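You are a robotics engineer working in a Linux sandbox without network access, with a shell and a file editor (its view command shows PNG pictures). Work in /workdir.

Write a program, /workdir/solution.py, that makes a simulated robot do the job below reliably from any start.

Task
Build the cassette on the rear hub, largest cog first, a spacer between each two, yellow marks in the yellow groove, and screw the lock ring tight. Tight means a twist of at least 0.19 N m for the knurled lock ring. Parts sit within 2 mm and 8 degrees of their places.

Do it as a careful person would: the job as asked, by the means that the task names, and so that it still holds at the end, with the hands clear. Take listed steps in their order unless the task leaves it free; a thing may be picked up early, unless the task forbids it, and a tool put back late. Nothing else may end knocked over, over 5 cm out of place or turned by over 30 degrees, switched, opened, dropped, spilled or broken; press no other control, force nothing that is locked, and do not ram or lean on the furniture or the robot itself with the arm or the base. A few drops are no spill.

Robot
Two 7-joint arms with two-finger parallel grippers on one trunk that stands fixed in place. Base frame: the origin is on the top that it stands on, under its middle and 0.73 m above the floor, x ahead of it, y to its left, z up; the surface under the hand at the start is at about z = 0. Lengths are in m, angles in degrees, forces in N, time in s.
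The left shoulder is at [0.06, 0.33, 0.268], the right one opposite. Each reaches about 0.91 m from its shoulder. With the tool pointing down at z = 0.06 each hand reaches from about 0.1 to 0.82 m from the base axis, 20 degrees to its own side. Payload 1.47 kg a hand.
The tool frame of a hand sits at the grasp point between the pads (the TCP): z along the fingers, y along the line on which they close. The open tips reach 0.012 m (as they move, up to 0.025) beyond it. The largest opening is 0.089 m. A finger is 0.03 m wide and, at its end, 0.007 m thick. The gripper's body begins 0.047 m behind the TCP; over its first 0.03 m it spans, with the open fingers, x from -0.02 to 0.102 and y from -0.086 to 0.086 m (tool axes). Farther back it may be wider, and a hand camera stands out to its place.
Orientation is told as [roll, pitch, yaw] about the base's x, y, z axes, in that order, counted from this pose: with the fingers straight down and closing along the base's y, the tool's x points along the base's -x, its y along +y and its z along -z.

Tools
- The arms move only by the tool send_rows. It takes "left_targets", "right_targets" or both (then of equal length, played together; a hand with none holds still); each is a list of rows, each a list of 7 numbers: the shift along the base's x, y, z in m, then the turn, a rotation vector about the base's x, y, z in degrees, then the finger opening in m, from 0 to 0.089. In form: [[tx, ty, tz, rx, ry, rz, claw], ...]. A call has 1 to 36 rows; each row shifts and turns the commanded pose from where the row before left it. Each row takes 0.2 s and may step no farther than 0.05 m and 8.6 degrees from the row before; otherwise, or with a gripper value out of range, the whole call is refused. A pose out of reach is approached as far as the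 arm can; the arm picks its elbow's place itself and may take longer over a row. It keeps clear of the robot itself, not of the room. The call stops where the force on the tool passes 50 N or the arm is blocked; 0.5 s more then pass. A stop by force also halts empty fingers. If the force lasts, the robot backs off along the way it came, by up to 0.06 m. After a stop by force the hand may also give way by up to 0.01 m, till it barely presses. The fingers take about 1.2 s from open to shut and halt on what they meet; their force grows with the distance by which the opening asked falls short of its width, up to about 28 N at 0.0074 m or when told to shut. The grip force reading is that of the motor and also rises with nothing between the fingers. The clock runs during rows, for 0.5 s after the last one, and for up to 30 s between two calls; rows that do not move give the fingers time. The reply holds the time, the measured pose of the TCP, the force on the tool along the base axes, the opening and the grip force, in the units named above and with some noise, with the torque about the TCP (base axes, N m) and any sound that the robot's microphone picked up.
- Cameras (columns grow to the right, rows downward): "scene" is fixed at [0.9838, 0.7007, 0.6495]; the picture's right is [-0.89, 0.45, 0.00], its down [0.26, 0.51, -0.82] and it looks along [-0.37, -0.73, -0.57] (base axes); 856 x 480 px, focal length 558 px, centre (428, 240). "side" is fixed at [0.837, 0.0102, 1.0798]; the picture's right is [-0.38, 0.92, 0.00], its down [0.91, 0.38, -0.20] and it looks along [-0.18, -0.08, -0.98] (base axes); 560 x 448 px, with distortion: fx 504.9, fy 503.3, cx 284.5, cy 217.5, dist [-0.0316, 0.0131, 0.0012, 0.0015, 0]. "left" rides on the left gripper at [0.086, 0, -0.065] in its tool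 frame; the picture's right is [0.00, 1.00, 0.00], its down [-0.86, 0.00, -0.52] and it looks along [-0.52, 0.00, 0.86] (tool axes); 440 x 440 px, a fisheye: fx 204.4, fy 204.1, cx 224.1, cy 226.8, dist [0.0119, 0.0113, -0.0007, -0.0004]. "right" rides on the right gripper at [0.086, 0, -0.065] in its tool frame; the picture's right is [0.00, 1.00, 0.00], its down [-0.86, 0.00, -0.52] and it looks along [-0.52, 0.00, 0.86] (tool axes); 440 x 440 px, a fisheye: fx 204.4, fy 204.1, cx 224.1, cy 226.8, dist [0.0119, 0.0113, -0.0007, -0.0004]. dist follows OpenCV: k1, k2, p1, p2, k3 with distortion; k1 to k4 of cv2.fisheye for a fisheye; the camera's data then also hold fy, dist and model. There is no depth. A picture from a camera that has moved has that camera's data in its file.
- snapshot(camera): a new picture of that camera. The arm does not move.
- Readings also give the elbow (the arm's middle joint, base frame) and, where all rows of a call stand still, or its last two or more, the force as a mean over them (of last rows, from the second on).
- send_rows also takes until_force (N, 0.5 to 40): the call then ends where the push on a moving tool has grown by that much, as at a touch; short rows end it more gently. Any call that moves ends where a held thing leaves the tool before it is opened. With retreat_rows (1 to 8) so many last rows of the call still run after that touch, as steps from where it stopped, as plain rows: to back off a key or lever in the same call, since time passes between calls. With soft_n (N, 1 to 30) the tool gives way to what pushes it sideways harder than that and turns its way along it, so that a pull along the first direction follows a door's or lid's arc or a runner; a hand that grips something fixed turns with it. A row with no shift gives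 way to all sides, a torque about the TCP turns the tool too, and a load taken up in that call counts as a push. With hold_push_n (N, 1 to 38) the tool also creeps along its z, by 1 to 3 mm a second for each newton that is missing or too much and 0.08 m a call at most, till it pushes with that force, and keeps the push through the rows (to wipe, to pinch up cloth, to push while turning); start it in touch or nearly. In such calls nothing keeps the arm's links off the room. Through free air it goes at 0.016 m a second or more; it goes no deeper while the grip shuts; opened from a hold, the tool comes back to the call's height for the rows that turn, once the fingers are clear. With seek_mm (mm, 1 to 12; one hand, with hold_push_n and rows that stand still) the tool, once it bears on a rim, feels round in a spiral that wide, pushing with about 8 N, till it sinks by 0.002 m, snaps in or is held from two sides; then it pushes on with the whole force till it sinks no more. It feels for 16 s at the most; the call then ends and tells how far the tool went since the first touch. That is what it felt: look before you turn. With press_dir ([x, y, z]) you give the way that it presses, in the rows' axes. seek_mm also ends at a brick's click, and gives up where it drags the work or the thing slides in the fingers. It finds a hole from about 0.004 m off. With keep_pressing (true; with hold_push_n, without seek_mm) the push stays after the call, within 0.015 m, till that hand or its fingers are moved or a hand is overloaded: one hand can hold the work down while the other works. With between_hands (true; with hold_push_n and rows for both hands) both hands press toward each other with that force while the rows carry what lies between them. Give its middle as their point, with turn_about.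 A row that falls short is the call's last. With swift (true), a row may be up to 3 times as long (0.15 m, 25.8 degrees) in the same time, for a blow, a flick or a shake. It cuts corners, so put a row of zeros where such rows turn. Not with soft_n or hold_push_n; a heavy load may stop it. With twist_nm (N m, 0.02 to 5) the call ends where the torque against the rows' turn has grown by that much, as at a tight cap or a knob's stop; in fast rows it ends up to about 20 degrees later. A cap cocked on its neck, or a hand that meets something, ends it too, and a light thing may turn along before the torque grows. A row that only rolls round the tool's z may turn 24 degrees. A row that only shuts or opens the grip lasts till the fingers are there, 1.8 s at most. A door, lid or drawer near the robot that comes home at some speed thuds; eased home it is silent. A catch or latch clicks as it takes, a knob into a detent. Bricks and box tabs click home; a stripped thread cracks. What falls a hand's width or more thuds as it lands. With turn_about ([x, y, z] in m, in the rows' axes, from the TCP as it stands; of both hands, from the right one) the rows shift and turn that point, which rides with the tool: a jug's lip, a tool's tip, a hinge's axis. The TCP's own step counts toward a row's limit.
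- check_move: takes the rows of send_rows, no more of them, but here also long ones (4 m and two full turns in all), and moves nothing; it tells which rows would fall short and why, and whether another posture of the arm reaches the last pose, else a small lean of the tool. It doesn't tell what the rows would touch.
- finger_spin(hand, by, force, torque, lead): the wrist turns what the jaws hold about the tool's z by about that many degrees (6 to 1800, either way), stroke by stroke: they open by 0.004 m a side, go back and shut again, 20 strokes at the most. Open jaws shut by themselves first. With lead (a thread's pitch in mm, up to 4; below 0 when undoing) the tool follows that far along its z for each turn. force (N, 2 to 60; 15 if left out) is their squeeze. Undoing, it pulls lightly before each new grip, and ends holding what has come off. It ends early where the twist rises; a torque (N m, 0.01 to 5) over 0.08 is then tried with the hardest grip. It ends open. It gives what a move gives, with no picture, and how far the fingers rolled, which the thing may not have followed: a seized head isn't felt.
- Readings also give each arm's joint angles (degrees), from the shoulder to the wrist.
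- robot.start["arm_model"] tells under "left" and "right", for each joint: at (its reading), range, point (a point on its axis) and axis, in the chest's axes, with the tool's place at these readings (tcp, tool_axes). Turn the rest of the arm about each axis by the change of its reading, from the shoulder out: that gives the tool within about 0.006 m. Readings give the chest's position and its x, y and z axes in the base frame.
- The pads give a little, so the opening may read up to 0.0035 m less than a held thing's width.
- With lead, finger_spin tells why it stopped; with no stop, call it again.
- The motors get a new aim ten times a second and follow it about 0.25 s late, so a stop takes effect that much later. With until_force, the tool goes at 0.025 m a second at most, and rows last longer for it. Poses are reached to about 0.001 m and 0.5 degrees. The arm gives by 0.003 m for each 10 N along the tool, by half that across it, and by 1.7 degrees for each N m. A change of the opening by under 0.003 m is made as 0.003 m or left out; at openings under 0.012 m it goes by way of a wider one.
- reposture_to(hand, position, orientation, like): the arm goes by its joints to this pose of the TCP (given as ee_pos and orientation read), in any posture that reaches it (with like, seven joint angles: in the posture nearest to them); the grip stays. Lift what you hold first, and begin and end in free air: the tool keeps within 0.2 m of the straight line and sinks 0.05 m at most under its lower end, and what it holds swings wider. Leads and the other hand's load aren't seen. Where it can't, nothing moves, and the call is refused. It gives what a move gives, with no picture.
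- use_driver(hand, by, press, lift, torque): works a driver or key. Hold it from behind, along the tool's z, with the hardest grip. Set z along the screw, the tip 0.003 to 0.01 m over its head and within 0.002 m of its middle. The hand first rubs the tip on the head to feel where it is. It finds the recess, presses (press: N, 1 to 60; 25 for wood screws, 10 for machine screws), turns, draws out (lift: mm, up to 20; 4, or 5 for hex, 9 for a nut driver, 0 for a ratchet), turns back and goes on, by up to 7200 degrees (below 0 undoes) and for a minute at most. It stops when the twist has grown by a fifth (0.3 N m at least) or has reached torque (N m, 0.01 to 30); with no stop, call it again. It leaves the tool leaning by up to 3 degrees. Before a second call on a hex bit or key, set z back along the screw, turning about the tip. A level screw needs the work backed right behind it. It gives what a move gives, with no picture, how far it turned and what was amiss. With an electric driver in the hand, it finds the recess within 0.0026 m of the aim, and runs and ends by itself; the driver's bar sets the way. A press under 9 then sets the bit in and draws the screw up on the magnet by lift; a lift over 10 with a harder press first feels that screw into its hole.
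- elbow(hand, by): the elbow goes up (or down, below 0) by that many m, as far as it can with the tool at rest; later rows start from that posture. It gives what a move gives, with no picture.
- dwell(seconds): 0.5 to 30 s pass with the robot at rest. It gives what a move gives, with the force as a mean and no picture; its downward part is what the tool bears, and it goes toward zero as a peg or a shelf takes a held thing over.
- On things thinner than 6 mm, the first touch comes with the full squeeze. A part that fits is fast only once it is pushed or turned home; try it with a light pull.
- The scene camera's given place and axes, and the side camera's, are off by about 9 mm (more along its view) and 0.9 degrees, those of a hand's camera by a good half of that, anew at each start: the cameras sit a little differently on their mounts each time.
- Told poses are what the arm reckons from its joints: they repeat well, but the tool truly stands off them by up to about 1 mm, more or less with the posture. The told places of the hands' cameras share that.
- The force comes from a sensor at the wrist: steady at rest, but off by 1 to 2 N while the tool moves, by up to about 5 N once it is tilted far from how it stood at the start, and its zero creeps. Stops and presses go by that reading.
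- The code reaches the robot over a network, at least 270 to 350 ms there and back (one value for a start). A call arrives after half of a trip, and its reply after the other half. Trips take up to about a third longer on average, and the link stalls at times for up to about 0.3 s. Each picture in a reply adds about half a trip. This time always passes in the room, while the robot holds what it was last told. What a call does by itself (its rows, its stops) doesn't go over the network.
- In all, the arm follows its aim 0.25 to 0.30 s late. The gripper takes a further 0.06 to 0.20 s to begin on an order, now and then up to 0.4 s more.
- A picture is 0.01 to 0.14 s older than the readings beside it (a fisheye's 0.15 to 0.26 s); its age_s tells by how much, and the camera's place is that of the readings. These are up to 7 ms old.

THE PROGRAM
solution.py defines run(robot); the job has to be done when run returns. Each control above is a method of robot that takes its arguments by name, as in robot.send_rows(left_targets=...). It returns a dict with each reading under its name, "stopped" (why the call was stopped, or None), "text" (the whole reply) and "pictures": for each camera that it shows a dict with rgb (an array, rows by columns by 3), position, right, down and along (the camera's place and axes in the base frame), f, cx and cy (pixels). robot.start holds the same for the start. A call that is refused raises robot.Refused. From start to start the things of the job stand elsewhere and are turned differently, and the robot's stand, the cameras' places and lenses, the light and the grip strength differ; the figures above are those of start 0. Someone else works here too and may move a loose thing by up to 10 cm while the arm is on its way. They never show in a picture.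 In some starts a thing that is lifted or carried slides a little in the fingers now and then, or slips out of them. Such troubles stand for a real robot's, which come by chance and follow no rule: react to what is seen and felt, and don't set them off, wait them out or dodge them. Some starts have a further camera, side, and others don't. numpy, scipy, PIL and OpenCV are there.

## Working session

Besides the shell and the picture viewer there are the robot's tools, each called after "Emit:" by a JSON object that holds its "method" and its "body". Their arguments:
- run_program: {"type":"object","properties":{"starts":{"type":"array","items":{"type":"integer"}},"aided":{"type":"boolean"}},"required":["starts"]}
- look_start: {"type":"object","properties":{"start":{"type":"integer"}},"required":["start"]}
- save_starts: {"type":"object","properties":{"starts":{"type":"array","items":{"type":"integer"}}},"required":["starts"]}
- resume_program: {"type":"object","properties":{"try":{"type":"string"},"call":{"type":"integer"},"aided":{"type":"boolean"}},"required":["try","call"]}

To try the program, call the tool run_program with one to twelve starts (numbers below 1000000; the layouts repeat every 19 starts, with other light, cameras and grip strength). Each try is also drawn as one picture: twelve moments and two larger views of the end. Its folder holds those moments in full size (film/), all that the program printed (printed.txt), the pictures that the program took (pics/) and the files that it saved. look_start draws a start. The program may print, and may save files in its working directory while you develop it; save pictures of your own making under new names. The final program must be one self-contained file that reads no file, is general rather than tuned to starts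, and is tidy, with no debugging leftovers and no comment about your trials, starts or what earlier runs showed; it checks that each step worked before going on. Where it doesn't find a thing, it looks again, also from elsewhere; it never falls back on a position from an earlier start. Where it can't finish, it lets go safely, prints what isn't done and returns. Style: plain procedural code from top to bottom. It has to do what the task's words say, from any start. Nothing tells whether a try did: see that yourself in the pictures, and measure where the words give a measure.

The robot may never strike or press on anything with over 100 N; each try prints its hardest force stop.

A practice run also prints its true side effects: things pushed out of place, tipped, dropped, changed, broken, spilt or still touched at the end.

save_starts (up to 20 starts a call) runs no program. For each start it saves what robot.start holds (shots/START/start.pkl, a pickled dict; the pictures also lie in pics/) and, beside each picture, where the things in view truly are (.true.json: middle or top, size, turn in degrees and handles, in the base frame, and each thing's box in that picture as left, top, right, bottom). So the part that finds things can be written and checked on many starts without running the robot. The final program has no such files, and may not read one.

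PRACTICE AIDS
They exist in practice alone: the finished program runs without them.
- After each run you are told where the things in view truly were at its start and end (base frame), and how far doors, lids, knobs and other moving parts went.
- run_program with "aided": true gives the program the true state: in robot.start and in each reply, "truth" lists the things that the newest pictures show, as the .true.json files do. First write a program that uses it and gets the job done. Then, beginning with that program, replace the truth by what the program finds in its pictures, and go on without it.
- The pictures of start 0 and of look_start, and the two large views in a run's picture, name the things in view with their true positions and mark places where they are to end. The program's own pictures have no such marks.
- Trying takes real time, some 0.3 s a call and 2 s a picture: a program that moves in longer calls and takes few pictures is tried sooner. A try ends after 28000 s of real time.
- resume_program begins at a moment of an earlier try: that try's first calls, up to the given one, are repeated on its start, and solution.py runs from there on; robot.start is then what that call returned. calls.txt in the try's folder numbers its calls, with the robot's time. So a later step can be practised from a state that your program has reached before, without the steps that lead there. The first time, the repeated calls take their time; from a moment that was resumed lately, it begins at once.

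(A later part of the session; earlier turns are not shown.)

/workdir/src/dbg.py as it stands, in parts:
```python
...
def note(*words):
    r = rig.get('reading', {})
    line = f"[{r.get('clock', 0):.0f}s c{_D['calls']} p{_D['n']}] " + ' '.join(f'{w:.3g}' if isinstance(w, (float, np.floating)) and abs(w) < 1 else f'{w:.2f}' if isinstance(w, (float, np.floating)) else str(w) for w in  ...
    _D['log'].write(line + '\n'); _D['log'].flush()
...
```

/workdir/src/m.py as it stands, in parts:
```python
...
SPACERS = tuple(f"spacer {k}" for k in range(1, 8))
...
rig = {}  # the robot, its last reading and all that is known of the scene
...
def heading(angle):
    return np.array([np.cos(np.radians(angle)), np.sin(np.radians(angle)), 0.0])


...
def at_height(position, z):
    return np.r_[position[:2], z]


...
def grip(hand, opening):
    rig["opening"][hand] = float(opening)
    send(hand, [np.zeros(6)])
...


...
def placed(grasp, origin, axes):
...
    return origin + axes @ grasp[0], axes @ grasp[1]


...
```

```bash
    tools = [turn(between[:3]) @ downward(between[3]) for between in np.linspace(start, end, count + 1)]
    return [np.r_[(position - here) / count, Rotation.from_matrix(b @ a.T).as_rotvec(degrees=True)] for a, b in zip(tools, tools[1:])]


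def move(hand, position, tool, stride, **options):
    """Move toward a pose and check that what was held is still there; give the reason for a stop, if any."""
    start = pose(hand)[0]
    stopped = send(hand, path(hand, position, tool, stride), **options)
    slipping = "left the tool" in (stopped or "")
    if rig["opening"][hand] == 0 and (slipping or not holding(hand)):
        note("SLIP?", stopped, reading(hand, "gripper_width"), reading(hand, "finger_force"), pose(hand)[0])
        send(hand, [np.zeros(6)] * 4)
        if not holding(hand):
            rig["let go at"] = (start + pose(hand)[0]) / 2
            raise RuntimeError(f"the part slipped out of the {hand} hand")
    return None if slipping else stopped


def go(hand, position, tool, stride=0.045):
    """Move through free air and check that the pose is reached."""
    for _ in range(2):
        stopped = move(hand, position, tool, stride)
        if stopped:
            raise RuntimeError(f"the {hand} arm was stopped ({stopped})")
        here, now = pose(hand)
        if np.linalg.norm(here - position) < 0.004 and Rotation.from_matrix(now @ tool.T).magnitude() < 0.03:
            return
        note("go miss", hand, (here - position) * 1e3, np.degrees(Rotation.from_matrix(now @ tool.T).magnitude()), position, stretch(hand, position, tool[:, 2]))
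    if np.linalg.norm(here - position) > 0.015:
        raise RuntimeError(f"the {hand} arm does not reach {position.round(2)}")


def feel(hand, position, tool, force, stride=0.004):
    """Move slowly toward a pose; the result is true where a touch ended the move."""
    return move(hand, position, tool, stride, until_force=force)


def grip(hand, opening):
    rig["opening"][hand] = float(opening)
    send(hand, [np.zeros(6)])
    return float(reading(hand, "gripper_width"))


def let_go(hand, clearance):
    grip(hand, min(float(reading(hand, "gripper_width")) + clearance, 0.089))


def settle(hand, position):
    """Go by the joints into the working posture."""
    rig["reading"] = rig["robot"].reposture_to(hand=hand, position=list(position), orientation=[0, 0, 180], like=POSTURE)


def wrist_flipped(hand):
    return reading(hand, "joint angles")[5] < 0


def rise(hand, z):
    position, tool = pose(hand)
    if position[2] < z - 0.005:
        for _ in range(2):
            stopped = move(hand, within_reach(hand, at_height(position, z), tool[:, 2]), tool, 0.045)
            if stopped:
                raise RuntimeError(f"the {hand} arm was stopped ({stopped})")
            if pose(hand)[0][2] > z - 0.005:
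                return
        note("rise short", pose(hand)[0], z)
        if pose(hand)[0][2] < z - 0.02:
            settle(hand, within_reach(hand, at_height(pose(hand)[0], z + 0.05)))


def withdraw(hand):
    position, tool = pose(hand)
    if position[2] < TRAVEL or tool[2, 2] > -0.9:
        feel(hand, position - 0.05 * tool[:, 2], tool, 20)
    rise(hand, TRAVEL)


def park(hand):
    position = np.array([0.56, 0.40 * SIDE[hand], 0.28])
    if np.linalg.norm(pose(hand)[0] - position) > 0.01:
        rise(hand, 0.26 if wrist_flipped(hand) else 0.22)
        if not wrist_flipped(hand):
            go(hand, position, downward(0))
        if np.abs(reading(hand, "joint angles") - POSTURE).max() > 25:
            settle(hand, position)


def hover(hand, position, tool):
    """Travel above everything on the top, with the other arm out of the way."""
    park(OTHER[hand])
    if wrist_flipped(hand) and not holding(hand):
        park(hand)
    rise(hand, TRAVEL)
    go(hand, within_reach(hand, position, tool[:, 2]), tool)


def look(hand):
    view = make_view(rig["robot"].snapshot(camera=hand)["pictures"][hand])
    view["position"] += rig["offset"][hand]
    return mounted(view, rig["mount"][hand])


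def look_from(hand, position, camera_side):
    hover(hand, np.array(position), downward(camera_side))
    return look(hand)


def placed(grasp, origin, axes):
    """The tool's pose for the part to be at this place."""
    return origin + axes @ grasp[0], axes @ grasp[1]


def held(hand, origin, axes):
    """The grasp that the hand has on a part at this place."""
    position, tool = pose(hand)
    return axes.T @ (position - origin), axes.T @ tool


def carried(hand, grasp):
    """The place of the part that the hand holds."""
    position, tool = pose(hand)
    axes = tool @ grasp[1].T
    return position - axes @ grasp[0], axes


# ---------------------------------------------------------------- Finding the hub and the parts

def seat_axes():
    """The axes of a cog that has its mark in the hub's groove."""
    return turn(rig["groove"] * UP)


def over_hub(point, margin):
    return np.linalg.norm((point - rig["hub"])[:2]) < margin


def survey_hub(hand, slack):
    """Find the hub from afar and measure it from four sides; slack says how freely the camera's mount is fitted with it."""
    for y in (0.25, 0.05, 0.25, 0.05, 0.25):
        first = look_from(hand, [0.58, y * SIDE[hand], 0.28], 0)
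        _, centre, _ = search([first], PLATE, np.array([0.55, 0.05, 0]), LEVEL, 0.3, range(0, 90, 6), 0.003)[0]
        views = [look_from(hand, np.maximum(centre + offset, [0.35, -1, 0]), side)
                 for offset, side in (([-0.07, 0, 0.24], 0), (TRAVEL * UP, 0), (TRAVEL * UP, 90), (TRAVEL * UP, -90))]
        quality, mount, centre, groove = fit_hub(views + [first], centre, slack, bool(rig["fitted"]))
        note("hub survey", hand, quality, mount * [1e3, 1e3, 1e3, 1, 1, 1], centre * 1e3, groove)
        if quality > 0.25:
            return mount, centre, groove
    raise RuntimeError("the hub is not found")


def calibrate():
    """Measure both cameras' mounts, and the offset between the arms, on the hub."""
    for _ in range(3):
        left_mount, rig["hub"], rig["groove"] = survey_hub("left", 1)
        right_mount, centre, groove = survey_hub("right", 1)
        if over_hub(centre, 0.006) and abs(wrap(groove - rig["groove"])) < 2:
            rig["mount"] = {"left": left_mount, "right": right_mount}
            rig["offset"]["right"] = rig["hub"] - centre
            return
    raise RuntimeError("the two hands do not agree on where the hub is")


def refind_hub(hand):
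    _, rig["hub"], rig["groove"] = survey_hub(hand, 0.001)


def see_hub(view):
    """Where this view shows the hub, or None if it is no longer in its place."""
    _, centre, axes = search([view], HUB_END, rig["hub"], seat_axes(), 0.003, grain=0.0005)[0]
    quality, centre, _ = refine([view], HUB_END, centre, axes, [0.001, 0.001, 1e-5, 0.001, 0.001, 0.01])
    note("hub", quality, (centre - rig["hub"]) * 1e3)
    return centre if quality > 0.5 else None


def look_at_hub(hand, tool):
    """A view from straight above the hub, and where the hub is in it; a hub that has moved is surveyed anew."""
    for again in (False, True):
        if again:
            refind_hub(OTHER[hand] if holding(hand) else hand)
        hover(hand, at_height(rig["hub"] - CAMERA_OUT * heading(azimuth(tool[:, 0])), TRAVEL), tool)
        view = look(hand)
        hub = see_hub(view)
        if hub is not None:
            return view, hub
    return view, rig["hub"]


def slanted_views(hand):
    """Two views of the hub's side, a quarter turn apart."""
    first = inward(hand) + 45 * SIDE[hand] * (rig["mishaps"] % 2)
    return [look_from(hand, at_height(rig["hub"] - 0.02 * heading(side), TRAVEL), side) for side in (first, first + 90 * SIDE[hand])]


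def scan(hand, station, locate, enough):
    """Look from a station, then from beside it, until all that locate(view) lists scores enough; give the best list."""
    lists = []
    for shift in ([0, 0, 0], [-0.05, 0.08, 0], [0, -0.08, 0.03]):
        found = locate(look_from(hand, np.add(station, shift), 0))
        lists.append((min(score for score, _, _ in found), found))
        note("scan", hand, lists[-1][0])
        if lists[-1][0] > enough:
            break
    return best_of(lists)[1]


def survey_rack():
    """Find the rack, then which large cog stands in which slot and how it is turned."""
    def locate_rack(view):
        return search([view], RACK, np.array([0.55, -0.25, 0]), LEVEL, 0.2, range(-60, 60, 4), 0.0025)
    _, centre, axes = scan("right", [0.58, -0.25, 0.28], locate_rack, 0.24)[0]
    views = [look_from("right", np.maximum(centre + axes @ [along, -0.04, TRAVEL], [0.42, -1, 0]), azimuth(axes[:, 1]))
             for along in (0.11, 0, -0.11)]
    _, centre, axes = search(views[1:2], RACK, centre, axes, 0.025, range(-6, 7, 2), 0.0015)[0]

    def behind_cogs(eye, points):
        along = (points - centre) @ axes[:, 0]
        eye_along = (eye - centre) @ axes[:, 0] - along + wrap(along, SLOT_PITCH)
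        return (wrap(along, SLOT_PITCH) * eye_along < 0) & (np.abs(eye_along) > 0.012)
    _, centre, axes = refine(views, RACK, centre, axes, [0.003, 0.003, 0.0001, 0.01, 0.01, 2], (4, 3, 2, 1.5), behind_cogs)
    face = frame(axes[:, 1], axes[:, 0])
    slots = [centre + SLOT_PITCH * k * axes[:, 0] for k in range(-3, 4)]
    slanted = [[view for view in views if abs((view["position"] - slot) @ axes[:, 0]) > 0.06] or views for slot in slots]
    found = [[search(seen, COGS[teeth], at_height(slot, tip_radius(teeth) + 0.0075), face, 0.005, range(0, 360, 2), 0.001)[0]
              for teeth in UPRIGHT] for slot, seen in zip(slots, slanted)]
    for slot, size in zip(*linear_sum_assignment([[-score for score, _, _ in row] for row in found])):
        teeth, (_, *place) = UPRIGHT[size], found[slot][size]
        rig["places"][teeth] = refine(slanted[slot], COGS[teeth], *place, [0.002, 0.002, 0.002, 0.5, 1, 3])[1:]
        rig["fixtures"].append(patch(at_height(slots[slot], 0.02), axes, 0.0055, 0.038))


def locate_small_cogs(view):
    pegs = search([view], PEG_IN_BORE, np.array([0.55, -0.2, PEG_REST + 0.001]), LEVEL, 0.22, grain=0.0015, count=6)
    found = [[search([view], COGS[teeth], peg, LEVEL, 0.004, range(0, 360, 4), 0.001)[0] for _, peg, _ in pegs] for teeth in FLAT]
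    return [found[size][peg] for size, peg in zip(*linear_sum_assignment([[-score for score, _, _ in row] for row in found]))]


def locate_spacers_and_ring(view):
    spacers = search([view], SPACER, np.array([0.55, 0.28, PEG_REST + 0.0015]), LEVEL, 0.25, grain=0.0015, count=len(SPACERS))
    ring = search([view], RING, np.array([0.55, 0.28, TRAY_TOP + 0.004]), LEVEL, 0.25, grain=0.0015)
    return sorted(spacers, key=lambda item: item[1][1]) + ring


def survey_trays():
    """Find the parts that lie flat, and note the pegs that they rest on."""
    found = scan("right", [0.5, -0.13, 0.2], locate_small_cogs, 0.33) + scan("left", [0.58, 0.25, 0.28], locate_spacers_and_ring, 0.4)
    for part, (_, origin, axes) in zip((*FLAT, *SPACERS, "lock ring"), found):
        rig["places"][part], rig["homes"][part] = (origin, axes), origin
    for peg in map(rig["homes"].get, FLAT + SPACERS):
        rig["fixtures"] += [disc(at_height(peg, PEG_REST + 0.003), 0.014), disc(at_height(peg, PEG_REST), 0.016)]
    # The spacers rest on crosses that run diagonally to their rows.
    pegs = np.array([rig["homes"][part][:2] @ [1, 1j] for part in SPACERS])
    steps = (pegs[:, None] - pegs).ravel()
    rows = np.degrees(np.angle((steps[np.abs(steps) < 0.09] ** 4).sum())) / 4
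    for part, arm in product(SPACERS, (45, 135)):
        rig["fixtures"].append(patch(at_height(rig["homes"][part], PEG_REST), turn((rows + arm) * UP), 0.024, 0.001))


def inspect(spot):
    """Two views of a spot, from either side of it where the arm reaches that far."""
    hand = "left" if spot[1] > rig["hub"][1] - 0.03 else "right"
    middle = np.array([max(spot[0], 0.46), spot[1] + 0.05 * SIDE[hand], TRAVEL])
    rig["opening"][hand] = 0.07
    beyond = stretch(hand, middle + [0.05, 0, 0]) < ARM_LENGTH
    return [look_from(hand, middle + [along, 0, 0], inward(hand)) for along in ((-0.08, 0.08) if beyond else (-0.13, -0.05))]


def belongs_to_another(part, point):
    return any(np.linalg.norm(origin + axes @ landmark(other) - point) < 0.012
               for other, (origin, axes) in rig["places"].items() if other != part)


def recognise(views, part, spot):
    """The place of a part that lies anyhow near a spot, or None."""
    seeds = yellow_marks(views, spot, 0.09, 8) if part in COGS else round_spots(views, part, spot, 0.08, 6)
    rivals = [teeth for teeth in COGS if part in COGS and teeth != part]
    for seed in [seed for seed in seeds if not belongs_to_another(part, seed)][:4]:
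        quality, origin, axes = place_around(views, part, seed)
        note("  seed", part, seed * 1e3, quality, origin * 1e3, tilt(axes))
        in_stack = over_hub(origin, 0.004) and origin[2] < SEAT[part] - 0.002
        if quality > (0.36 if part in COGS else 0.5) and not in_stack and not belongs_to_another(part, origin + axes @ landmark(part)):
            if all(match(views, teeth, origin, axes, 0.002, 3, 0.003, 3)[0] < quality for teeth in rivals):
                return origin, axes
    return None


def spacer_hung_on_hub(part):
    """The place of a spacer that hangs askew on the end of the hub, or None."""
    hand = nearer_hand(rig["hub"])
    rig["opening"][hand] = 0.07
    views = slanted_views(hand)
    view, hub = look_at_hub(hand, downward(bearing(hand, rig["hub"])))
    views.append(view)

    def in_line_with_hub(eye, points):
        return behind_cylinder(eye, points + 0.5 * (points - eye), hub, 0.0185, SEAT[part], HUB_TOP + 0.001)
    found = []
    for axes, z in product(leanings(70, 10), (HUB_TOP + 0.002, HUB_TOP - 0.002)):
        sag = 0.012 * axes[:, 2] * [1, 1, 0]
        found += search(views, SPACER_RIM, at_height(hub + sag, z - np.linalg.norm(sag)), axes, 0.008)
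    quality, *place = best_of(refine(views, SPACER, origin, axes, [0.002, 0.002, 0.002, 5, 5, 0.001], (3, 2, 1.5, 1.5), in_line_with_hub)
                              for _, origin, axes in sorted(found, key=lambda item: -item[0])[:12])
    note("hung", quality, (place[0] - hub) * 1e3, tilt(place[1]))
    return place if quality > 0.4 else None


def look_where_it_was(part):
    origin, axes = rig["places"][part]
    views = inspect(origin)
    upright = tilt(axes) > 85
    quality, *place = match(views, part, origin, axes, 0.01, 15, 0.002, 0.3 if upright else 2)
    note("find", part, quality, (place[0] - origin) * 1e3, tilt(place[1]))
    likely = quality > (0.3 if upright else 0.5 if part in COGS else 0.7)
    if likely and (quality > 0.7 or not rig["mishaps"]):
        return place
    return recognise(views, part, origin) or (place if likely else None)


def find(part):
    """Where a part is now: looked for where it was, then where it left the fingers, then all over the top."""
    start = rig["places"][part][0] if rig["let go at"] is None else rig["let go at"]
    place = spacer_hung_on_hub(part) if part in SPACERS and over_hub(start, 0.1) else None
    place = place or look_where_it_was(part)
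    grid = [np.array([x, y, 0]) for x in (0.42, 0.55, 0.68) for y in np.arange(-0.52, 0.53, 0.13)]
    for spot in [start, *sorted(grid, key=lambda spot: np.linalg.norm((spot - start)[:2]))]:
        place = place or recognise(inspect(spot), part, spot)
    if not place:
        raise LookupError("it is nowhere to be seen")
    rig["places"][part], rig["let go at"] = place, None
    return place


EOF
cat > src/c.py <<'EOF'
# ---------------------------------------------------------------- Picking up and setting down

def obstacles(part):
    """Points on all that the gripper must keep clear of while it takes this part."""
    hub = rig["hub"]
    tiers = [(0.03, z) for z in np.arange(0.02, 0.091, 0.01)] + [(0.0175, 0.11), (0.0175, HUB_TOP), (0.006, 0.136)]
    tiers += [(RADIUS[other], SEAT[other] + THICKNESS[other]) for other in rig["fitted"]]
    stack = [disc(at_height(hub, z), radius) for radius, z in tiers]
    others = [origin + SHAPES[other][:, :3] @ axes.T for other, (origin, axes) in rig["places"].items() if other != part]
    return np.vstack([*rig["fixtures"], patch(at_height(hub, 0.01), seat_axes(), 0.065, 0.065), *stack, *others])


def headroom(points, position, tool, width, opening):
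    """How much farther the gripper could advance before it meets a point (2 mm at most; below 0 it is in collision)."""
    x, y, z = ((points - position) @ tool).T
    y, tips, rooms = np.abs(y), finger_reach(width), []
    blocks = ((-0.015, 0.015, width / 2, opening / 2 + 0.007, tips), (-0.018, 0.018, width / 2, opening / 2 + 0.03, tips - 0.03),
              (-0.02, 0.102, 0, 0.086, -0.047), (-0.05, 0.11, 0, 0.086, -0.077))
    for margin, (x0, x1, y0, y1, front) in product((0.0005, 0.004), blocks):
        under = (x > x0 - margin) & (x < x1 + margin) & (y > y0 - margin) & (y < y1 + margin)
        rooms.append(np.min(z[under] - front, initial=0.002))
    return 0.8 * min(rooms[:4]) + 0.2 * min(rooms[4:])


def choose_grip(part, origin, axes, options, clearance):
    """The roomiest of the options (hand, grasp, width, drawback) within reach; grips that were tried before rank lower."""
    floor = np.clip(origin[2] - RADIUS[part] * np.sin(np.radians(tilt(axes))) - THICKNESS[part] / 2, 0, TRAY_TOP)
    points = np.vstack([obstacles(part), patch(at_height(origin, floor), LEVEL, 0.15, 0.15, 0.004)])
    points = points[np.linalg.norm(points - origin, axis=1) < 0.25]
    ranked = []
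    for hand, grasp, width, drawback in options:
        position, tool = placed(grasp, origin, axes)
        if all(can_reach(hand, position - back * tool[:, 2], tool) for back in (0, 0.05)):
            tried = sum(np.linalg.norm(position - before) < 0.015 and abs(tool[:, 1] @ closing) > 0.9 for before, closing in rig["tried"])
            ranked.append((headroom(points, position, tool, width, width + clearance) - drawback - 0.0015 * tried, hand, grasp, width))
    if not ranked or best_of(ranked)[0] < -0.045:
        raise RuntimeError("neither hand can get at it")
    _, hand, grasp, width = best_of(ranked)
    position, tool = placed(grasp, origin, axes)
    rig["tried"].append((position, tool[:, 1]))
    note("grip", hand, best_of(ranked)[0] * 1e3, azimuth(tool[:, 0]), tilt(tool), width * 1e3)
    return hand, grasp, width


def approach(hand, position, tool, opening):
    """Bring the open hand to 5 cm short of a grip."""
    before = position - 0.05 * tool[:, 2]
    rig["opening"][hand] = min(opening, 0.089)
    hover(hand, at_height(before, max(before[2], TRAVEL + 0.01)), tool)
    note("elbow", reading(hand, "elbow")[2], reading(hand, "joint angles"))
    if reading(hand, "elbow")[2] < 0.36:
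        raise RuntimeError("the elbow hangs too low")
    if feel(hand, before, tool, 10):
        raise RuntimeError("the hand met something on its way to the part")
    rig["tare"] = reading(hand, "force")[2]


def move_in(hand, position, tool, leeway):
    stopped = feel(hand, position, tool, 6)
    short = (position - pose(hand)[0]) @ tool[:, 2]
    note("moved in", short * 1e3, bool(stopped))
    if not stopped and short > 0.001:
        feel(hand, position, tool, 6)
    elif short > leeway:
        raise RuntimeError("the fingers met something beside the part")


def touch_down(hand, position, tool, width):
    """Set the finger tips on the surface beside a thin part, so that they stay in touch with it while they close."""
    move_in(hand, position + 0.008 * UP, tool, 0.002)
    feel(hand, position - 0.008 * UP, tool, 2.5, 0.0012)
    note("touched", (pose(hand)[0] - position) * 1e3)
    if pose(hand)[0][2] > position[2] + 0.002:
        raise RuntimeError("the fingers met something beside the part")
    sinking = (finger_reach(rig["opening"][hand]) - finger_reach(width)) * tool[2, 2]
    send(hand, [np.r_[(sinking - 0.001) * UP, 0, 0, 0], np.zeros(6)])


def close_on(hand, origin, axes, width):
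    """Shut the fingers on a part at this place, check its width and give the grasp."""
    got = grip(hand, 0)
    note("closed", hand, got, reading(hand, "force"))
    if abs(got - width) > 0.005 or not holding(hand):
        grip(hand, min(width + 0.02, 0.089))
        raise RuntimeError("the fingers did not get the part")
    rig["grasp"][hand] = held(hand, origin, axes)
    return rig["grasp"][hand]


def lift(hand, part, clearance):
    """Lift a part, checking by the weight that nothing else comes along."""
    position, tool = pose(hand)
    for height in (0.025, 0.05):
        stuck = feel(hand, position + height * UP, tool, 15)
        note("weight", rig["tare"] - reading(hand, "force")[2])
        if stuck or rig["tare"] - reading(hand, "force")[2] > (3.2 if part in UPRIGHT else 2):
            feel(hand, position, tool, 20)
            let_go(hand, 0.012)
            raise RuntimeError("the part does not come free")
    rise(hand, TRAVEL + clearance)


def face_grip(teeth, angle, camera_side):
    """A grasp on a cog's faces, from outside its rim at this angle from the mark."""
    depth = max(0.0215, tip_radius(teeth) - 0.022)
    return heading(angle) * (depth + finger_reach(0)), frame(heading(angle + 90 * camera_side), -heading(angle))


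def taking_grip(teeth, grasp):
    """The left hand's grasp on a cog that the right one holds: clear of it, and so that it comes to the hub from the left."""
    giver, sense = azimuth(grasp[0]), -np.sign(np.cross(grasp[0], grasp[1][:, 0])[2])
    apart = np.clip(sense * wrap(95 - rig["groove"] - giver), 102, 115)
    return face_grip(teeth, giver + sense * apart, sense)


def approach_side(grasp):
    """The side of the hub on which the hand is when the cog's mark is over the groove."""
    return wrap(rig["groove"] + azimuth(grasp[0]))


def off_left(grasp):
    return abs(wrap(approach_side(grasp) - 95))


def pick_by_faces(teeth, origin, axes):
    """Take a cog that stands or leans, if possible so that it can be handed over."""
    if tilt(axes) > 85:
        axes = turn(np.degrees(np.cross(axes[:, 2], heading(azimuth(axes[:, 2]))))) @ axes
    top, widest, options = azimuth(axes.T @ UP), 88 if rig["mishaps"] else 40, []
    for lean, camera_side in product(range(-widest, widest + 1, 4), (1, -1)):
        grasp = face_grip(teeth, top + lean, camera_side)
        astray = off_left(taking_grip(teeth, grasp))
        options.append(("right", grasp, 0.002, 0.00002 * abs(lean) + 0.00005 * min(astray, 20) + 0.006 * (astray > 16)))
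        options.append(("left", grasp, 0.002, 0.00002 * abs(lean) + 0.01))
    hand, grasp, width = choose_grip(teeth, origin, axes, options, 0.02)
    approach(hand, *placed(grasp, origin, axes), width + 0.02)
    move_in(hand, *placed(grasp, origin, axes), 0.008)
    grasp = close_on(hand, origin, axes, width)
    lift(hand, teeth, 0.1)
    return hand, grasp


def edge_grip(part, angle, camera_side, pitch, width, overhang):
    """A grasp from above, across the rim or between rim and bore, with the tips this far below the part."""
    tool = downward(angle + camera_side, pitch)
    depth = THICKNESS[part] / 2 + overhang
    tips = heading(angle) * (RADIUS[part] - width / 2) - depth * UP
    if pitch:
        tips += 0.015 * tool[:, 0] - depth / np.tan(np.radians(2 * pitch)) * heading(angle + camera_side)
    return tips - finger_reach(width) * tool[:, 2], tool


def overhang_of(hand, part, grasp):
    """How far the finger tips reach below the part in the hand."""
    tips = grasp[0] + finger_reach(float(reading(hand, "gripper_width"))) * grasp[1][:, 2]
    return 0.015 * abs(grasp[1][2, 0]) - tips[2] - THICKNESS[part] / 2


def fitting_axes(hand, part, grasp):
    """How a part held from above is turned on the hub: a cog by its mark, the others as suits the arm."""
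    if part in COGS:
        return seat_axes()
    side = inward(hand) if tilt(grasp[1]) < 10 else bearing(hand, rig["hub"])
    return turn((side - azimuth(grasp[1][:, 0])) * UP)


def can_fit(hand, part, grasp):
    position, tool = placed(grasp, at_height(rig["hub"], 0.15), fitting_axes(hand, part, grasp))
    station = at_height(rig["hub"] - 0.06 * heading(azimuth(tool[:, 0])), TRAVEL)
    return can_reach(hand, position, tool) and can_reach(hand, station, tool)


def grips_from_above(part, origin, axes, lying):
    across, wall = 2 * RADIUS[part], RADIUS[part] - 0.0175
    overhang = -0.001 if part == "lock ring" else 0 if lying else 0.004 if part in COGS or part == SPACERS[-1] else 0.005
    if part in COGS:
        kinds = [(across, 25), (wall, 40)] if lying else [(across, 0), (across, 25), (wall, 25)]
        angles = (np.arange(part) + 0.5) * 360 / part
    else:
        kinds = [(across, pitch) for pitch in (0, 25, 40) if pitch == 0 or part in SPACERS and tilt(axes) > pitch - 10]
        angles = range(0, 180, 10)
    options = []
    for (width, pitch), angle, camera_side, hand in product(kinds, angles, (90, -90), SIDE):
        if width <= WIDEST_RIM:
            grasp = edge_grip(part, angle, camera_side, pitch, width, overhang)
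            sides = [azimuth(turned @ grasp[1][:, 0]) for turned in ([axes, seat_axes()] if part in COGS else [axes])]
            awkward = sum((wrap(side - inward(hand) / 2) / 180) ** 2 for side in sides) + tilt(axes @ grasp[1]) / 15 + (width == wall)
            drawback = 0.001 * awkward + 0.002 * stretch(hand, origin) + 0.005 * (not can_fit(hand, part, grasp))
            options.append((hand, grasp, width, drawback))
    return options


def pick_from_above(part, origin, axes):
    """Take a part that is more or less level, after a last close look at it."""
    if axes[2, 2] < 0:
        axes = axes @ np.diag([1, -1, -1])
    lying = tilt(axes) < 4 and origin[2] < PEG_REST - 0.005 and part != "lock ring"
    if lying:
        axes = turn(azimuth(axes[:, 0]) * UP)
    clearance = 0.008 if lying or part in UPRIGHT else 0.014
    hand, grasp, width = choose_grip(part, origin, axes, grips_from_above(part, origin, axes, lying), clearance)
    approach(hand, *placed(grasp, origin, axes), width + clearance)
    seen, seen_axes = origin, axes
    if part in COGS or not over_hub(origin, 0.02):
        quality, seen, seen_axes = match([look(hand)], part, origin, axes, 0.005, 3, 0.0003, 0.1)
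        note("before grip", quality, (seen - origin) * 1e3, "lying" * int(lying))
        if quality < 0.25:
            raise RuntimeError("the part is no longer there")
    if lying:
        touch_down(hand, *placed(grasp, seen, axes), width)
    else:
        move_in(hand, *placed(grasp, seen, axes), 0.003)
    grasp = close_on(hand, seen, seen_axes, width)
    lift(hand, part, 0.01 + 2 * RADIUS[part] * np.sin(np.radians(tilt(axes))))
    return hand, grasp


def free_spot(hand, part):
    """A clear spot on the top, if possible one from which a hand can bring the part to the hub."""
    points, across = obstacles(part)[::3, :2], np.vstack(rig["fixtures"])[:, 1]
    takers = [taker for taker in SIDE if stretch(taker, at_height(rig["hub"], 0.17)) < ARM_LENGTH] or SIDE
    ranked = []
    for x, y in product(np.arange(0.42, 0.61, 0.02), np.arange(across.min() - 0.14, across.max() + 0.14, 0.02)):
        spot = np.array([x, y, 0.1])
        if stretch(hand, spot) < ARM_LENGTH - 0.01:
            room = min(np.linalg.norm(points - spot[:2], axis=1).min() - RADIUS[part], 0.07)
            useful = any(stretch(taker, spot) < ARM_LENGTH - 0.01 for taker in takers)
            ranked.append((room + 0.1 * useful - 0.05 * np.linalg.norm((spot - pose(hand)[0])[:2]), at_height(spot, THICKNESS[part] / 2)))
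    return best_of(ranked)[1]


def set_down(hand, part, for_other_hand=False):
    """Put the part back where it lay, or else on a clear spot; a cog held by its faces is leant over and laid flat."""
    grasp, home = rig["grasp"][hand], rig["homes"].get(part)
    hanging = tilt(grasp[1]) > 60
    at_home = home is not None and not hanging and not for_other_hand and stretch(hand, at_height(home, 0.1)) < ARM_LENGTH
    spot = home if at_home else free_spot(hand, part)
    if hanging:
        tools = [downward(bearing(hand, spot)) @ turn([lean * SIDE[hand], 0, 0]) for lean in (-45, 45)]
        position, tool = max(((spot + 0.015 * UP - 0.035 * tool[:, 2] * [1, 1, 0], tool) for tool in tools),
                             key=lambda option: headroom(obstacles(part), option[0] + 0.04 * UP, option[1], 0.002, 0.04))
    else:
        side = bearing(hand, spot) if at_home or tilt(grasp[1]) > 10 else azimuth(spot - rig["hub"])
        position, tool = placed(grasp, spot, turn((side - azimuth(grasp[1][:, 0])) * UP))
    note("set down", hand, spot)
    rise(hand, TRAVEL + 0.06)
    hover(hand, at_height(position, TRAVEL + 0.06), tool)
    go(hand, position + (0.125 if hanging else 0.04) * UP, tool)
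    feel(hand, position, tool, 4)
    rig["places"][part], rig["let go at"] = (spot, LEVEL), None
    let_go(hand, 0.03 if hanging else 0.008)
    withdraw(hand)


def free_hands(part):
    """Leave both hands empty and clear of the work."""
    if holding("left") and holding("right"):
        let_go("right", 0.01)
    for hand in sorted(SIDE, key=lambda hand: (holding(hand), hand == "left")):
        if holding(hand):
            set_down(hand, part)
        else:
            if rig["opening"][hand] == 0:
                let_go(hand, 0.012)
            withdraw(hand)
            park(hand)


# ---------------------------------------------------------------- Fitting

def slide_on(hand, part, grasp, hub, axes, release, miss):
    """Lower a part over the splines until its underside is at the release height; where it catches, back off and give False."""
    def at(bottom):
        position, tool = placed(grasp, at_height(hub, bottom + THICKNESS[part] / 2), axes)
        return position + miss, tool

    def lower_to(bottom, force, stride):
        feel(hand, *at(bottom), force, stride)
        note("lower", bottom * 1e3, (carried(hand, grasp)[0][2] - THICKNESS[part] / 2) * 1e3, bool(rig["reading"]["stopped"]), reading(hand, "force"))
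        return carried(hand, grasp)[0][2] - THICKNESS[part] / 2
    if feel(hand, *at(HUB_TOP + 0.02), 12):
        raise RuntimeError("the hand met something on its way to the hub")
    go(hand, *at(HUB_TOP + 0.009), 0.004)
    if lower_to(max(release - 0.001, HUB_TOP - 0.008), 3, 0.0012) < max(HUB_TOP - 0.0035, release + 0.001):
        if release > HUB_TOP - 0.007 or lower_to(release - 0.001, 6, 0.003) < release + 0.003:
            rig["places"][part], rig["let go at"] = (at_height(rig["hub"], HUB_TOP), axes), rig["hub"]
            return True
    if feel(hand, *at(HUB_TOP + 0.014), 20):
        raise RuntimeError("the part is stuck on the hub")
    return False


def hand_over(teeth, grasp, left_grasp):
    """Show the cog to the left hand's camera, pass it to that hand and turn it level above the hub."""
    meeting = at_height(within_reach("right", at_height(rig["hub"], 0.29)), 0.22)
    side = approach_side(left_grasp)
    left_tool, shown = frame(-UP, -heading(side)), downward(side - 90)
    rig["opening"]["left"] = 0.026
    go("left", meeting + 0.14 * heading(side), left_tool)
    go("right", meeting + shown @ grasp[1].T @ grasp[0], shown)
    origin, axes = carried("right", grasp)
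    quality, seen, seen_axes = match([look("left")], teeth, origin, axes, 0.022, 36, 0.001, 0.5)
    slid, spun = axes.T @ (seen - origin) * [1, 1, 0], azimuth(axes.T @ seen_axes[:, 0])
    note("shown", quality, slid * 1e3, spun)
    if quality < 0.35:
        raise RuntimeError("the cog is not seen in the right hand")
    grasp = held("right", origin + axes @ slid, axes @ turn(spun * UP))
    go("right", *placed(grasp, meeting, left_tool @ left_grasp[1].T))
    origin, axes = carried("right", grasp)
    position, tool = placed(left_grasp, origin, axes)
    go("left", position - 0.04 * tool[:, 2], tool)
    move_in("left", position, tool, 0.008)
    left_grasp = close_on("left", origin, axes, 0.002)
    grip("right", 0.03)
    position, tool = pose("right")
    go("right", position - 0.05 * tool[:, 2], tool, 0.02)
    go("right", within_reach("right", at_height(meeting - 0.136 * heading(side), 0.33)), downward(side))
    go("left", *placed(left_grasp, meeting, seat_axes()))
    return left_grasp


def see_over_hub(teeth, grasp):
    """Hold the cog just above the hub and see both with the right hand's camera; give the grasp that lines them up."""
    for _ in range(3):
        side = approach_side(grasp)
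        if pose("left")[0][2] > TRAVEL:
            go("left", *placed(grasp, at_height(rig["hub"], 0.22), seat_axes()))
        if feel("left", *placed(grasp, at_height(rig["hub"], 0.144), seat_axes()), 10):
            raise RuntimeError("the left hand met something on its way to the hub")
        go("right", within_reach("right", at_height(rig["hub"] - CAMERA_OUT * heading(side), 0.165)), downward(side))
        view = look("right")
        hub = see_hub(view)
        if hub is not None:
            origin, axes = carried("left", grasp)
            quality, seen, seen_axes = match([view], teeth, origin, axes, 0.016, 24, 0.002, 0.5)
            note("over", quality, (seen - origin) * 1e3, Rotation.from_matrix(seen_axes @ axes.T).as_rotvec(degrees=True))
            if quality < 0.35:
                raise RuntimeError("the cog is not seen in the left hand")
            spin = azimuth(seen_axes[:, 0]) - azimuth(axes[:, 0])
            return held("left", at_height(rig["hub"] + seen - hub, origin[2]), turn(spin * UP) @ axes)
        park("right")
        refind_hub("right")
        go("right", within_reach("right", at_height(rig["hub"] - 0.136 * heading(side), 0.33)), downward(side))
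    raise RuntimeError("the end of the hub is not seen")


def fit_from_side(teeth, grasp):
    """Slide on a cog that the left hand holds by its faces, and draw the fingers out sideways."""
    release = SEAT[teeth] + (0.009 if rig["fitted"] else 0.001)
    for miss in ((0, 0), (0, 0), (1, 0), (-1, 0), (0, 1), (0, -1)):
        grasp = see_over_hub(teeth, grasp)
        if slide_on("left", teeth, grasp, rig["hub"], seat_axes(), release, 0.0007 * np.r_[miss, 0]):
            position, tool = pose("left")
            rig["opening"]["left"] = 0.012
            go("left", position + 0.005 * UP, tool, 0.002)
            feel("left", position + 0.005 * UP - 0.035 * tool[:, 2], tool, 10)
            go("left", position + 0.03 * UP - 0.08 * tool[:, 2], tool)
            return
    raise RuntimeError("the cog does not go on the hub")


def set_ring_on(hand, grasp, hub, axes, miss):
    """Lower the lock ring over the axle onto its thread; where it catches, back off and give False."""
    go(hand, *placed(grasp, at_height(hub + miss, 0.16), axes))
    go(hand, *placed(grasp, at_height(hub + miss, 0.146), axes), 0.004)
    feel(hand, *placed(grasp, at_height(hub + miss, 0.132), axes), 4, 0.0012)
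    note("ring set", carried(hand, grasp)[0][2] * 1e3, bool(rig["reading"]["stopped"]), reading(hand, "force"))
    if carried(hand, grasp)[0][2] < 0.1375:
        rig["places"]["lock ring"], rig["screwed"] = (at_height(rig["hub"], 0.135), LEVEL), 0
        return True
    go(hand, *placed(grasp, at_height(hub, 0.15), axes), 0.004)
    return False


def ring_grip(hub):
    """Where the hand grips the lock ring, which sinks as it is screwed on."""
    return at_height(hub, RING_GRIP - 0.001 * np.clip(rig["screwed"] / 360 - 1, 0, 1.5))


def screw_ring(hand, hub):
    """Turn the lock ring until it takes 0.3 N m. If it binds early it is crossed, and is undone again."""
    tool = downward(azimuth(pose(hand)[1][:, 0]))
    for by in (240, 480, 480, 480, 480, 480):
        rig["reading"] = rig["robot"].finger_spin(hand=hand, by=by, lead=1.0, torque=0.3)
        rig["opening"][hand] = 0.052
        rig["screwed"] += abs(rig["reading"]["fingers rolled"])
        stopped = rig["reading"]["stopped"] or ""
        note("spin", rig["screwed"], (pose(hand)[0] - hub) * 1e3, reading(hand, "orientation"), stopped)
        if stopped:
            break
        go(hand, ring_grip(hub), tool)
    rig["tight"] = "torque asked for" in stopped and rig["screwed"] > 600
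    if rig["tight"]:
        print(f"The lock ring is tight after {rig['screwed']:.0f} degrees: {stopped}")
    elif "nothing" not in stopped:
        rig["reading"] = rig["robot"].finger_spin(hand=hand, by=-min(rig["screwed"] + 360, 1800), lead=-1.0)
        rig["screwed"] = 0
    grip(hand, 0.055)
    rise(hand, TRAVEL)


def screw_ring_further(origin):
    hand = nearer_hand(origin)
    tool = downward(bearing(hand, origin))
    approach(hand, ring_grip(origin), tool, 0.055)
    move_in(hand, ring_grip(origin), tool, 0.003)
    screw_ring(hand, origin)


def see_in_hand(view, hand, part, grasp):
    """The grasp as the hand's own camera shows it."""
    origin, axes = carried(hand, grasp)
    quality, seen, seen_axes = match([view], part, origin, axes, 0.008, 15, 0.001, 3)
    note("in hand", quality, pose(hand)[1].T @ (seen - origin) * 1e3, pose(hand)[1].T @ Rotation.from_matrix(seen_axes @ axes.T).as_rotvec(degrees=True))
    if quality < 0.4 or tilt(seen_axes) > 20:
        raise RuntimeError("the part does not sit straight in the fingers")
    if tilt(axes.T @ seen_axes) < 3:
        seen_axes = axes @ turn(azimuth(axes.T @ seen_axes[:, 0]) * UP)
    rig["grasp"][hand] = held(hand, seen, seen_axes)
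    return rig["grasp"][hand]


def fit_from_above(hand, part, grasp):
    """Fit a part held from above, seeing the hub and the part in one picture before each go."""
    by_rim = reading(hand, "gripper_width") > RADIUS[part]
    for miss in (0, 0, 1, -1, 2, -2):
        tool = fitting_axes(hand, part, grasp) @ grasp[1]
        view, hub = look_at_hub(hand, tool)
        if not can_fit(hand, part, grasp):
            set_down(hand, part, for_other_hand=True)
            return
        grasp = see_in_hand(view, hand, part, grasp)
        axes, offset = fitting_axes(hand, part, grasp), 0.001 * miss * heading(azimuth(tool[:, 0]))
        overhang = overhang_of(hand, part, grasp)
        if by_rim:
            release = min(SEAT[part] + max(0, overhang - 0.003 * (part in COGS)), HUB_TOP - 0.002)
        else:
            release = HUB_TOP + 0.002 + max(0, overhang)
        note("release", overhang * 1e3, release * 1e3)
        if part == "lock ring":
            if set_ring_on(hand, grasp, hub, axes, offset):
                screw_ring(hand, hub)
                return
        elif slide_on(hand, part, grasp, hub, axes, release, offset):
            let_go(hand, 0.01 if by_rim else 0.004)
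            rise(hand, TRAVEL)
            return
    raise RuntimeError("the part does not go on the hub")


def press_home(teeth, origin, axes):
    """With the finger tips on a cog that is caught on the splines, centre it, turn its mark to the groove and ease it down."""
    hand, opening = nearer_hand(origin), 0.046
    spin, middle = np.clip(wrap(rig["groove"] - azimuth(axes[:, 0])), -120, 120), bearing(hand, origin)
    low_side = azimuth(axes[:, 2]) if tilt(axes) > 3 else 70 * rig["mishaps"]
    side = middle + wrap(low_side + 90 + spin / 2 - middle, 180) * (abs(spin) < 60)
    rig["opening"][hand] = opening
    _, hub = look_at_hub(hand, downward(middle))
    start, seated = hub + origin - rig["hub"], SEAT[teeth] + THICKNESS[teeth] + finger_reach(opening)
    hover(hand, at_height(start, TRAVEL), downward(side - spin / 2))
    feel(hand, at_height(start, seated - 0.004), downward(side - spin / 2), 5, 0.002)
    note("press", spin, (pose(hand)[0][2] - seated) * 1e3)
    if pose(hand)[0][2] > seated + 0.0015:
        slide = path(hand, at_height(hub, pose(hand)[0][2]), downward(side + spin / 2), 0.0005)
        wiggle = [np.r_[0.0005 * heading(angle), 0, 0, 1.2 * np.cos(np.radians(angle / 2))] for angle in range(0, 720, 40)]
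        send(hand, [np.zeros(6)] * 3 + slide + wiggle, hold_push_n=5)
        feel(hand, at_height(pose(hand)[0], seated - 0.005), pose(hand)[1], 12, 0.002)
    note("pressed", (pose(hand)[0][2] - seated) * 1e3, reading(hand, "force"))
    rise(hand, TRAVEL)


def is_seated(part):
    """Check that a part lies level at its height on the hub, a cog with its mark in the groove."""
    if part == "lock ring":
        return rig["tight"]
    above, height = at_height(rig["hub"], TRAVEL), SEAT[part] + THICKNESS[part] / 2
    hand = min(SIDE, key=lambda hand: np.linalg.norm(pose(hand)[0] - above) + (stretch(hand, rig["hub"]) > ARM_LENGTH))
    if part in SPACERS:
        def behind_hub(eye, points):
            return behind_cylinder(eye, points, rig["hub"], 0.019, height, HUB_TOP + 0.002)
        spread = [0.0008, 0.0008, 0.0005, 0.3, 0.3, 0.001]
        qualities = [refine([view], SPACER_RIM, at_height(above, height), LEVEL, spread, (3, 2, 1.5, 1.5), behind_hub)[0]
                     for view in slanted_views(hand)]
        note("seated", part, *qualities)
        return min(qualities) > 0.6
    view, hub = look_at_hub(hand, downward(inward(hand) + 45 * SIDE[hand] * (rig["mishaps"] % 2)))
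    quality, seen, axes = refine([view], COGS[part], at_height(hub, height), seat_axes(), [0.0007, 0.0007, 0.003, 2, 2, 2], (4, 3, 2, 1.5))
    spin = wrap(azimuth(axes[:, 0]) - rig["groove"])
    note("seated", part, quality, (seen - at_height(hub, height)) * 1e3, tilt(axes), spin)
    return quality > 0.5 and abs(seen[2] - height) < 0.0035 and tilt(axes) < 4 and abs(spin) < 4


# ---------------------------------------------------------------- The job

def name_of(part):
    return f"{part}-tooth cog" if part in COGS else part


def mount_part(part):
    """Find a part and bring it toward its seat, in the way that suits how it lies."""
    origin, axes = find(part)
    if rig["screwed"] and over_hub(origin, 0.005):
        screw_ring_further(origin)
    elif part in COGS and over_hub(origin, 0.012) and origin[2] > HUB_SHOULDER and (tilt(axes) < 15 or part in UPRIGHT):
        press_home(part, origin, axes)
    elif part in COGS and tilt(axes) > 36:
        hand, grasp = pick_by_faces(part, origin, axes)
        left_grasp = taking_grip(part, grasp)
        if hand == "left" or part in FLAT or off_left(left_grasp) > 18:
            set_down(hand, part)
        else:
            fit_from_side(part, hand_over(part, grasp, left_grasp))
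    else:
        hand, grasp = pick_from_above(part, origin, axes)
        if can_fit(hand, part, grasp):
            fit_from_above(hand, part, grasp)
        else:
            set_down(hand, part, for_other_hand=True)


def fit_part(part):
    """Work on one part until it is seen in its place; after a mishap, empty the hands and look again."""
    rig.update({"tried": [], "mishaps": 0, "let go at": None})
    for attempt in range(24):
        try:
            if attempt:
                free_hands(part)
            if not attempt or not is_seated(part):
                mount_part(part)
                if not is_seated(part):
                    raise RuntimeError("it is not in its place")
            rig["fitted"].append(part)
            del rig["places"][part]
            return
        except (RuntimeError, rig["robot"].Refused) as mishap:
            note("MISHAP", part, mishap)
            print(f"Trouble with the {name_of(part)}: {mishap}.")
            rig["mishaps"] += 1
    raise LookupError(f"the {name_of(part)} would not go into its place")


def prepare():
    """Bring the arms into their working posture, calibrate the cameras and find everything."""
    for hand in SIDE:
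        position, tool = pose(hand)
        go(hand, at_height(position + [0.03, 0, 0], max(position[2], 0.37)), tool)
        settle(hand, [0.58, 0.25 * SIDE[hand], 0.28])
    calibrate()
    # The gripper keeps out of the space of the board that leans between the robot and the hub.
    foot, slope = rig["hub"] - [max(0.09, rig["hub"][0] - 0.4), 0, 0], turn([0, 52, 0])
    rig["fixtures"].append(patch(foot - 0.15 * slope[:, 0], slope, 0.15, 0.25, 0.01))
    survey_rack()
    survey_trays()


def run(robot):
    rig.update(robot=robot, reading=robot.start, opening=dict.fromkeys(SIDE, 0.089), offset=dict.fromkeys(SIDE, np.zeros(3)),
               mount=dict.fromkeys(SIDE, np.zeros(6)), grasp={}, places={}, homes={}, fixtures=[], fitted=[], screwed=0, tight=False)
    part = ORDER[0]
    try:
        prepare()
        for part in ORDER:
            fit_part(part)
    except (RuntimeError, LookupError, robot.Refused) as failure:
        missing = ", ".join(name_of(other) for other in ORDER if other not in rig["fitted"])
        print(f"Stopped: {failure}. Not done: {missing}.")
    for _ in range(3):
        try:
            free_hands(part)
            return
        except (RuntimeError, robot.Refused) as failure:
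            print(f"The hands are not clear yet: {failure}.")
EOF
sed -i 's/raise LookupError("it is nowhere to be seen")/raise LookupError(f"the {name_of(part)} is nowhere to be seen")/' src/b.py
python3 - <<'EOF'
s=open('src/a.py').read()+open('src/b.py').read()+open('src/c.py').read()
d='''def name_of(part):
    return f"{part}-tooth cog" if part in COGS else part


'''
assert s.count(d)==1
s=s.replace(d,'')
k='# ---------------------------------------------------------------- Pictures\n'
s=s.replace(k,d+k)
open('src/m.py','w').write(s)
EOF
mv src/a.py src/b.py src/c.py src/v0.py src/v1.py old/ 2>/dev/null
cat > mk.sh <<'EOF'
#!/bin/bash
# usage: mk.sh final | mk.sh [experiment file]
cd /workdir
if [ "$1" = final ]; then grep -v '^ *note(' src/m.py > solution.py; else cat src/m.py src/dbg.py $1 > solution.py; fi
python3 -m py_compile solution.py
EOF
sed -i "s/float(read(h, /float(reading(h, /" src/dbg.py
./mk.sh final; python3 names.py solution.py | grep -v '\.0$'; wc solution.py; awk '{print length}' solution.py | sort -n | tail -3; grep -n 'note\b' solution.py
```

```text
undefined set()
unused {'run'}
unused local genexpr shift
unused local search plane
unused local fit_edges hidden
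unused local scene x
unused local round_spots views
unused local round_spots part
unused local round_spots centre
unused local round_spots reach
unused local place_around seed
unused local place_around reach
unused local scene x
unused local survey_rack face
unused local survey_rack seen
unused local locate_small_cogs pegs
unused local locate_small_cogs teeth
unused local obstacles part
unused local is_seated behind_hub
unused local is_seated spread
 1360  8502 66306 solution.py
138
138
139
728:    """Find the parts that lie flat, and note the pegs that they rest on."""
```

```bash
cd /workdir && cat > e.py <<'EOF'
DROPS = 0.04
_slide_on, _dropped, _rnd = slide_on, set(), _rd.Random(int(_tm.time() * 1000) + 7)
def slide_on(hand, part, grasp, hub, axes, release, miss):
    if part in SPACERS and part not in _dropped and _rnd.random() < 0.3:
        _dropped.add(part)
        off = _rnd.uniform(0.002, 0.007) * heading(_rnd.uniform(-90, 90))
        position, tool = placed(grasp, at_height(hub + off, _rnd.uniform(0.14, 0.155)), axes)
        go(hand, position, tool); grip(hand, 0.05); go(hand, at_height(position, 0.19), tool); grip(hand, 0)
        note("INJECT at hub", off * 1e3)
        rig["let go at"] = position
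        raise RuntimeError("dropped at hub")
    return _slide_on(hand, part, grasp, hub, axes, release, miss)
EOF
./mk.sh e.py
```

```text
(no output)
```

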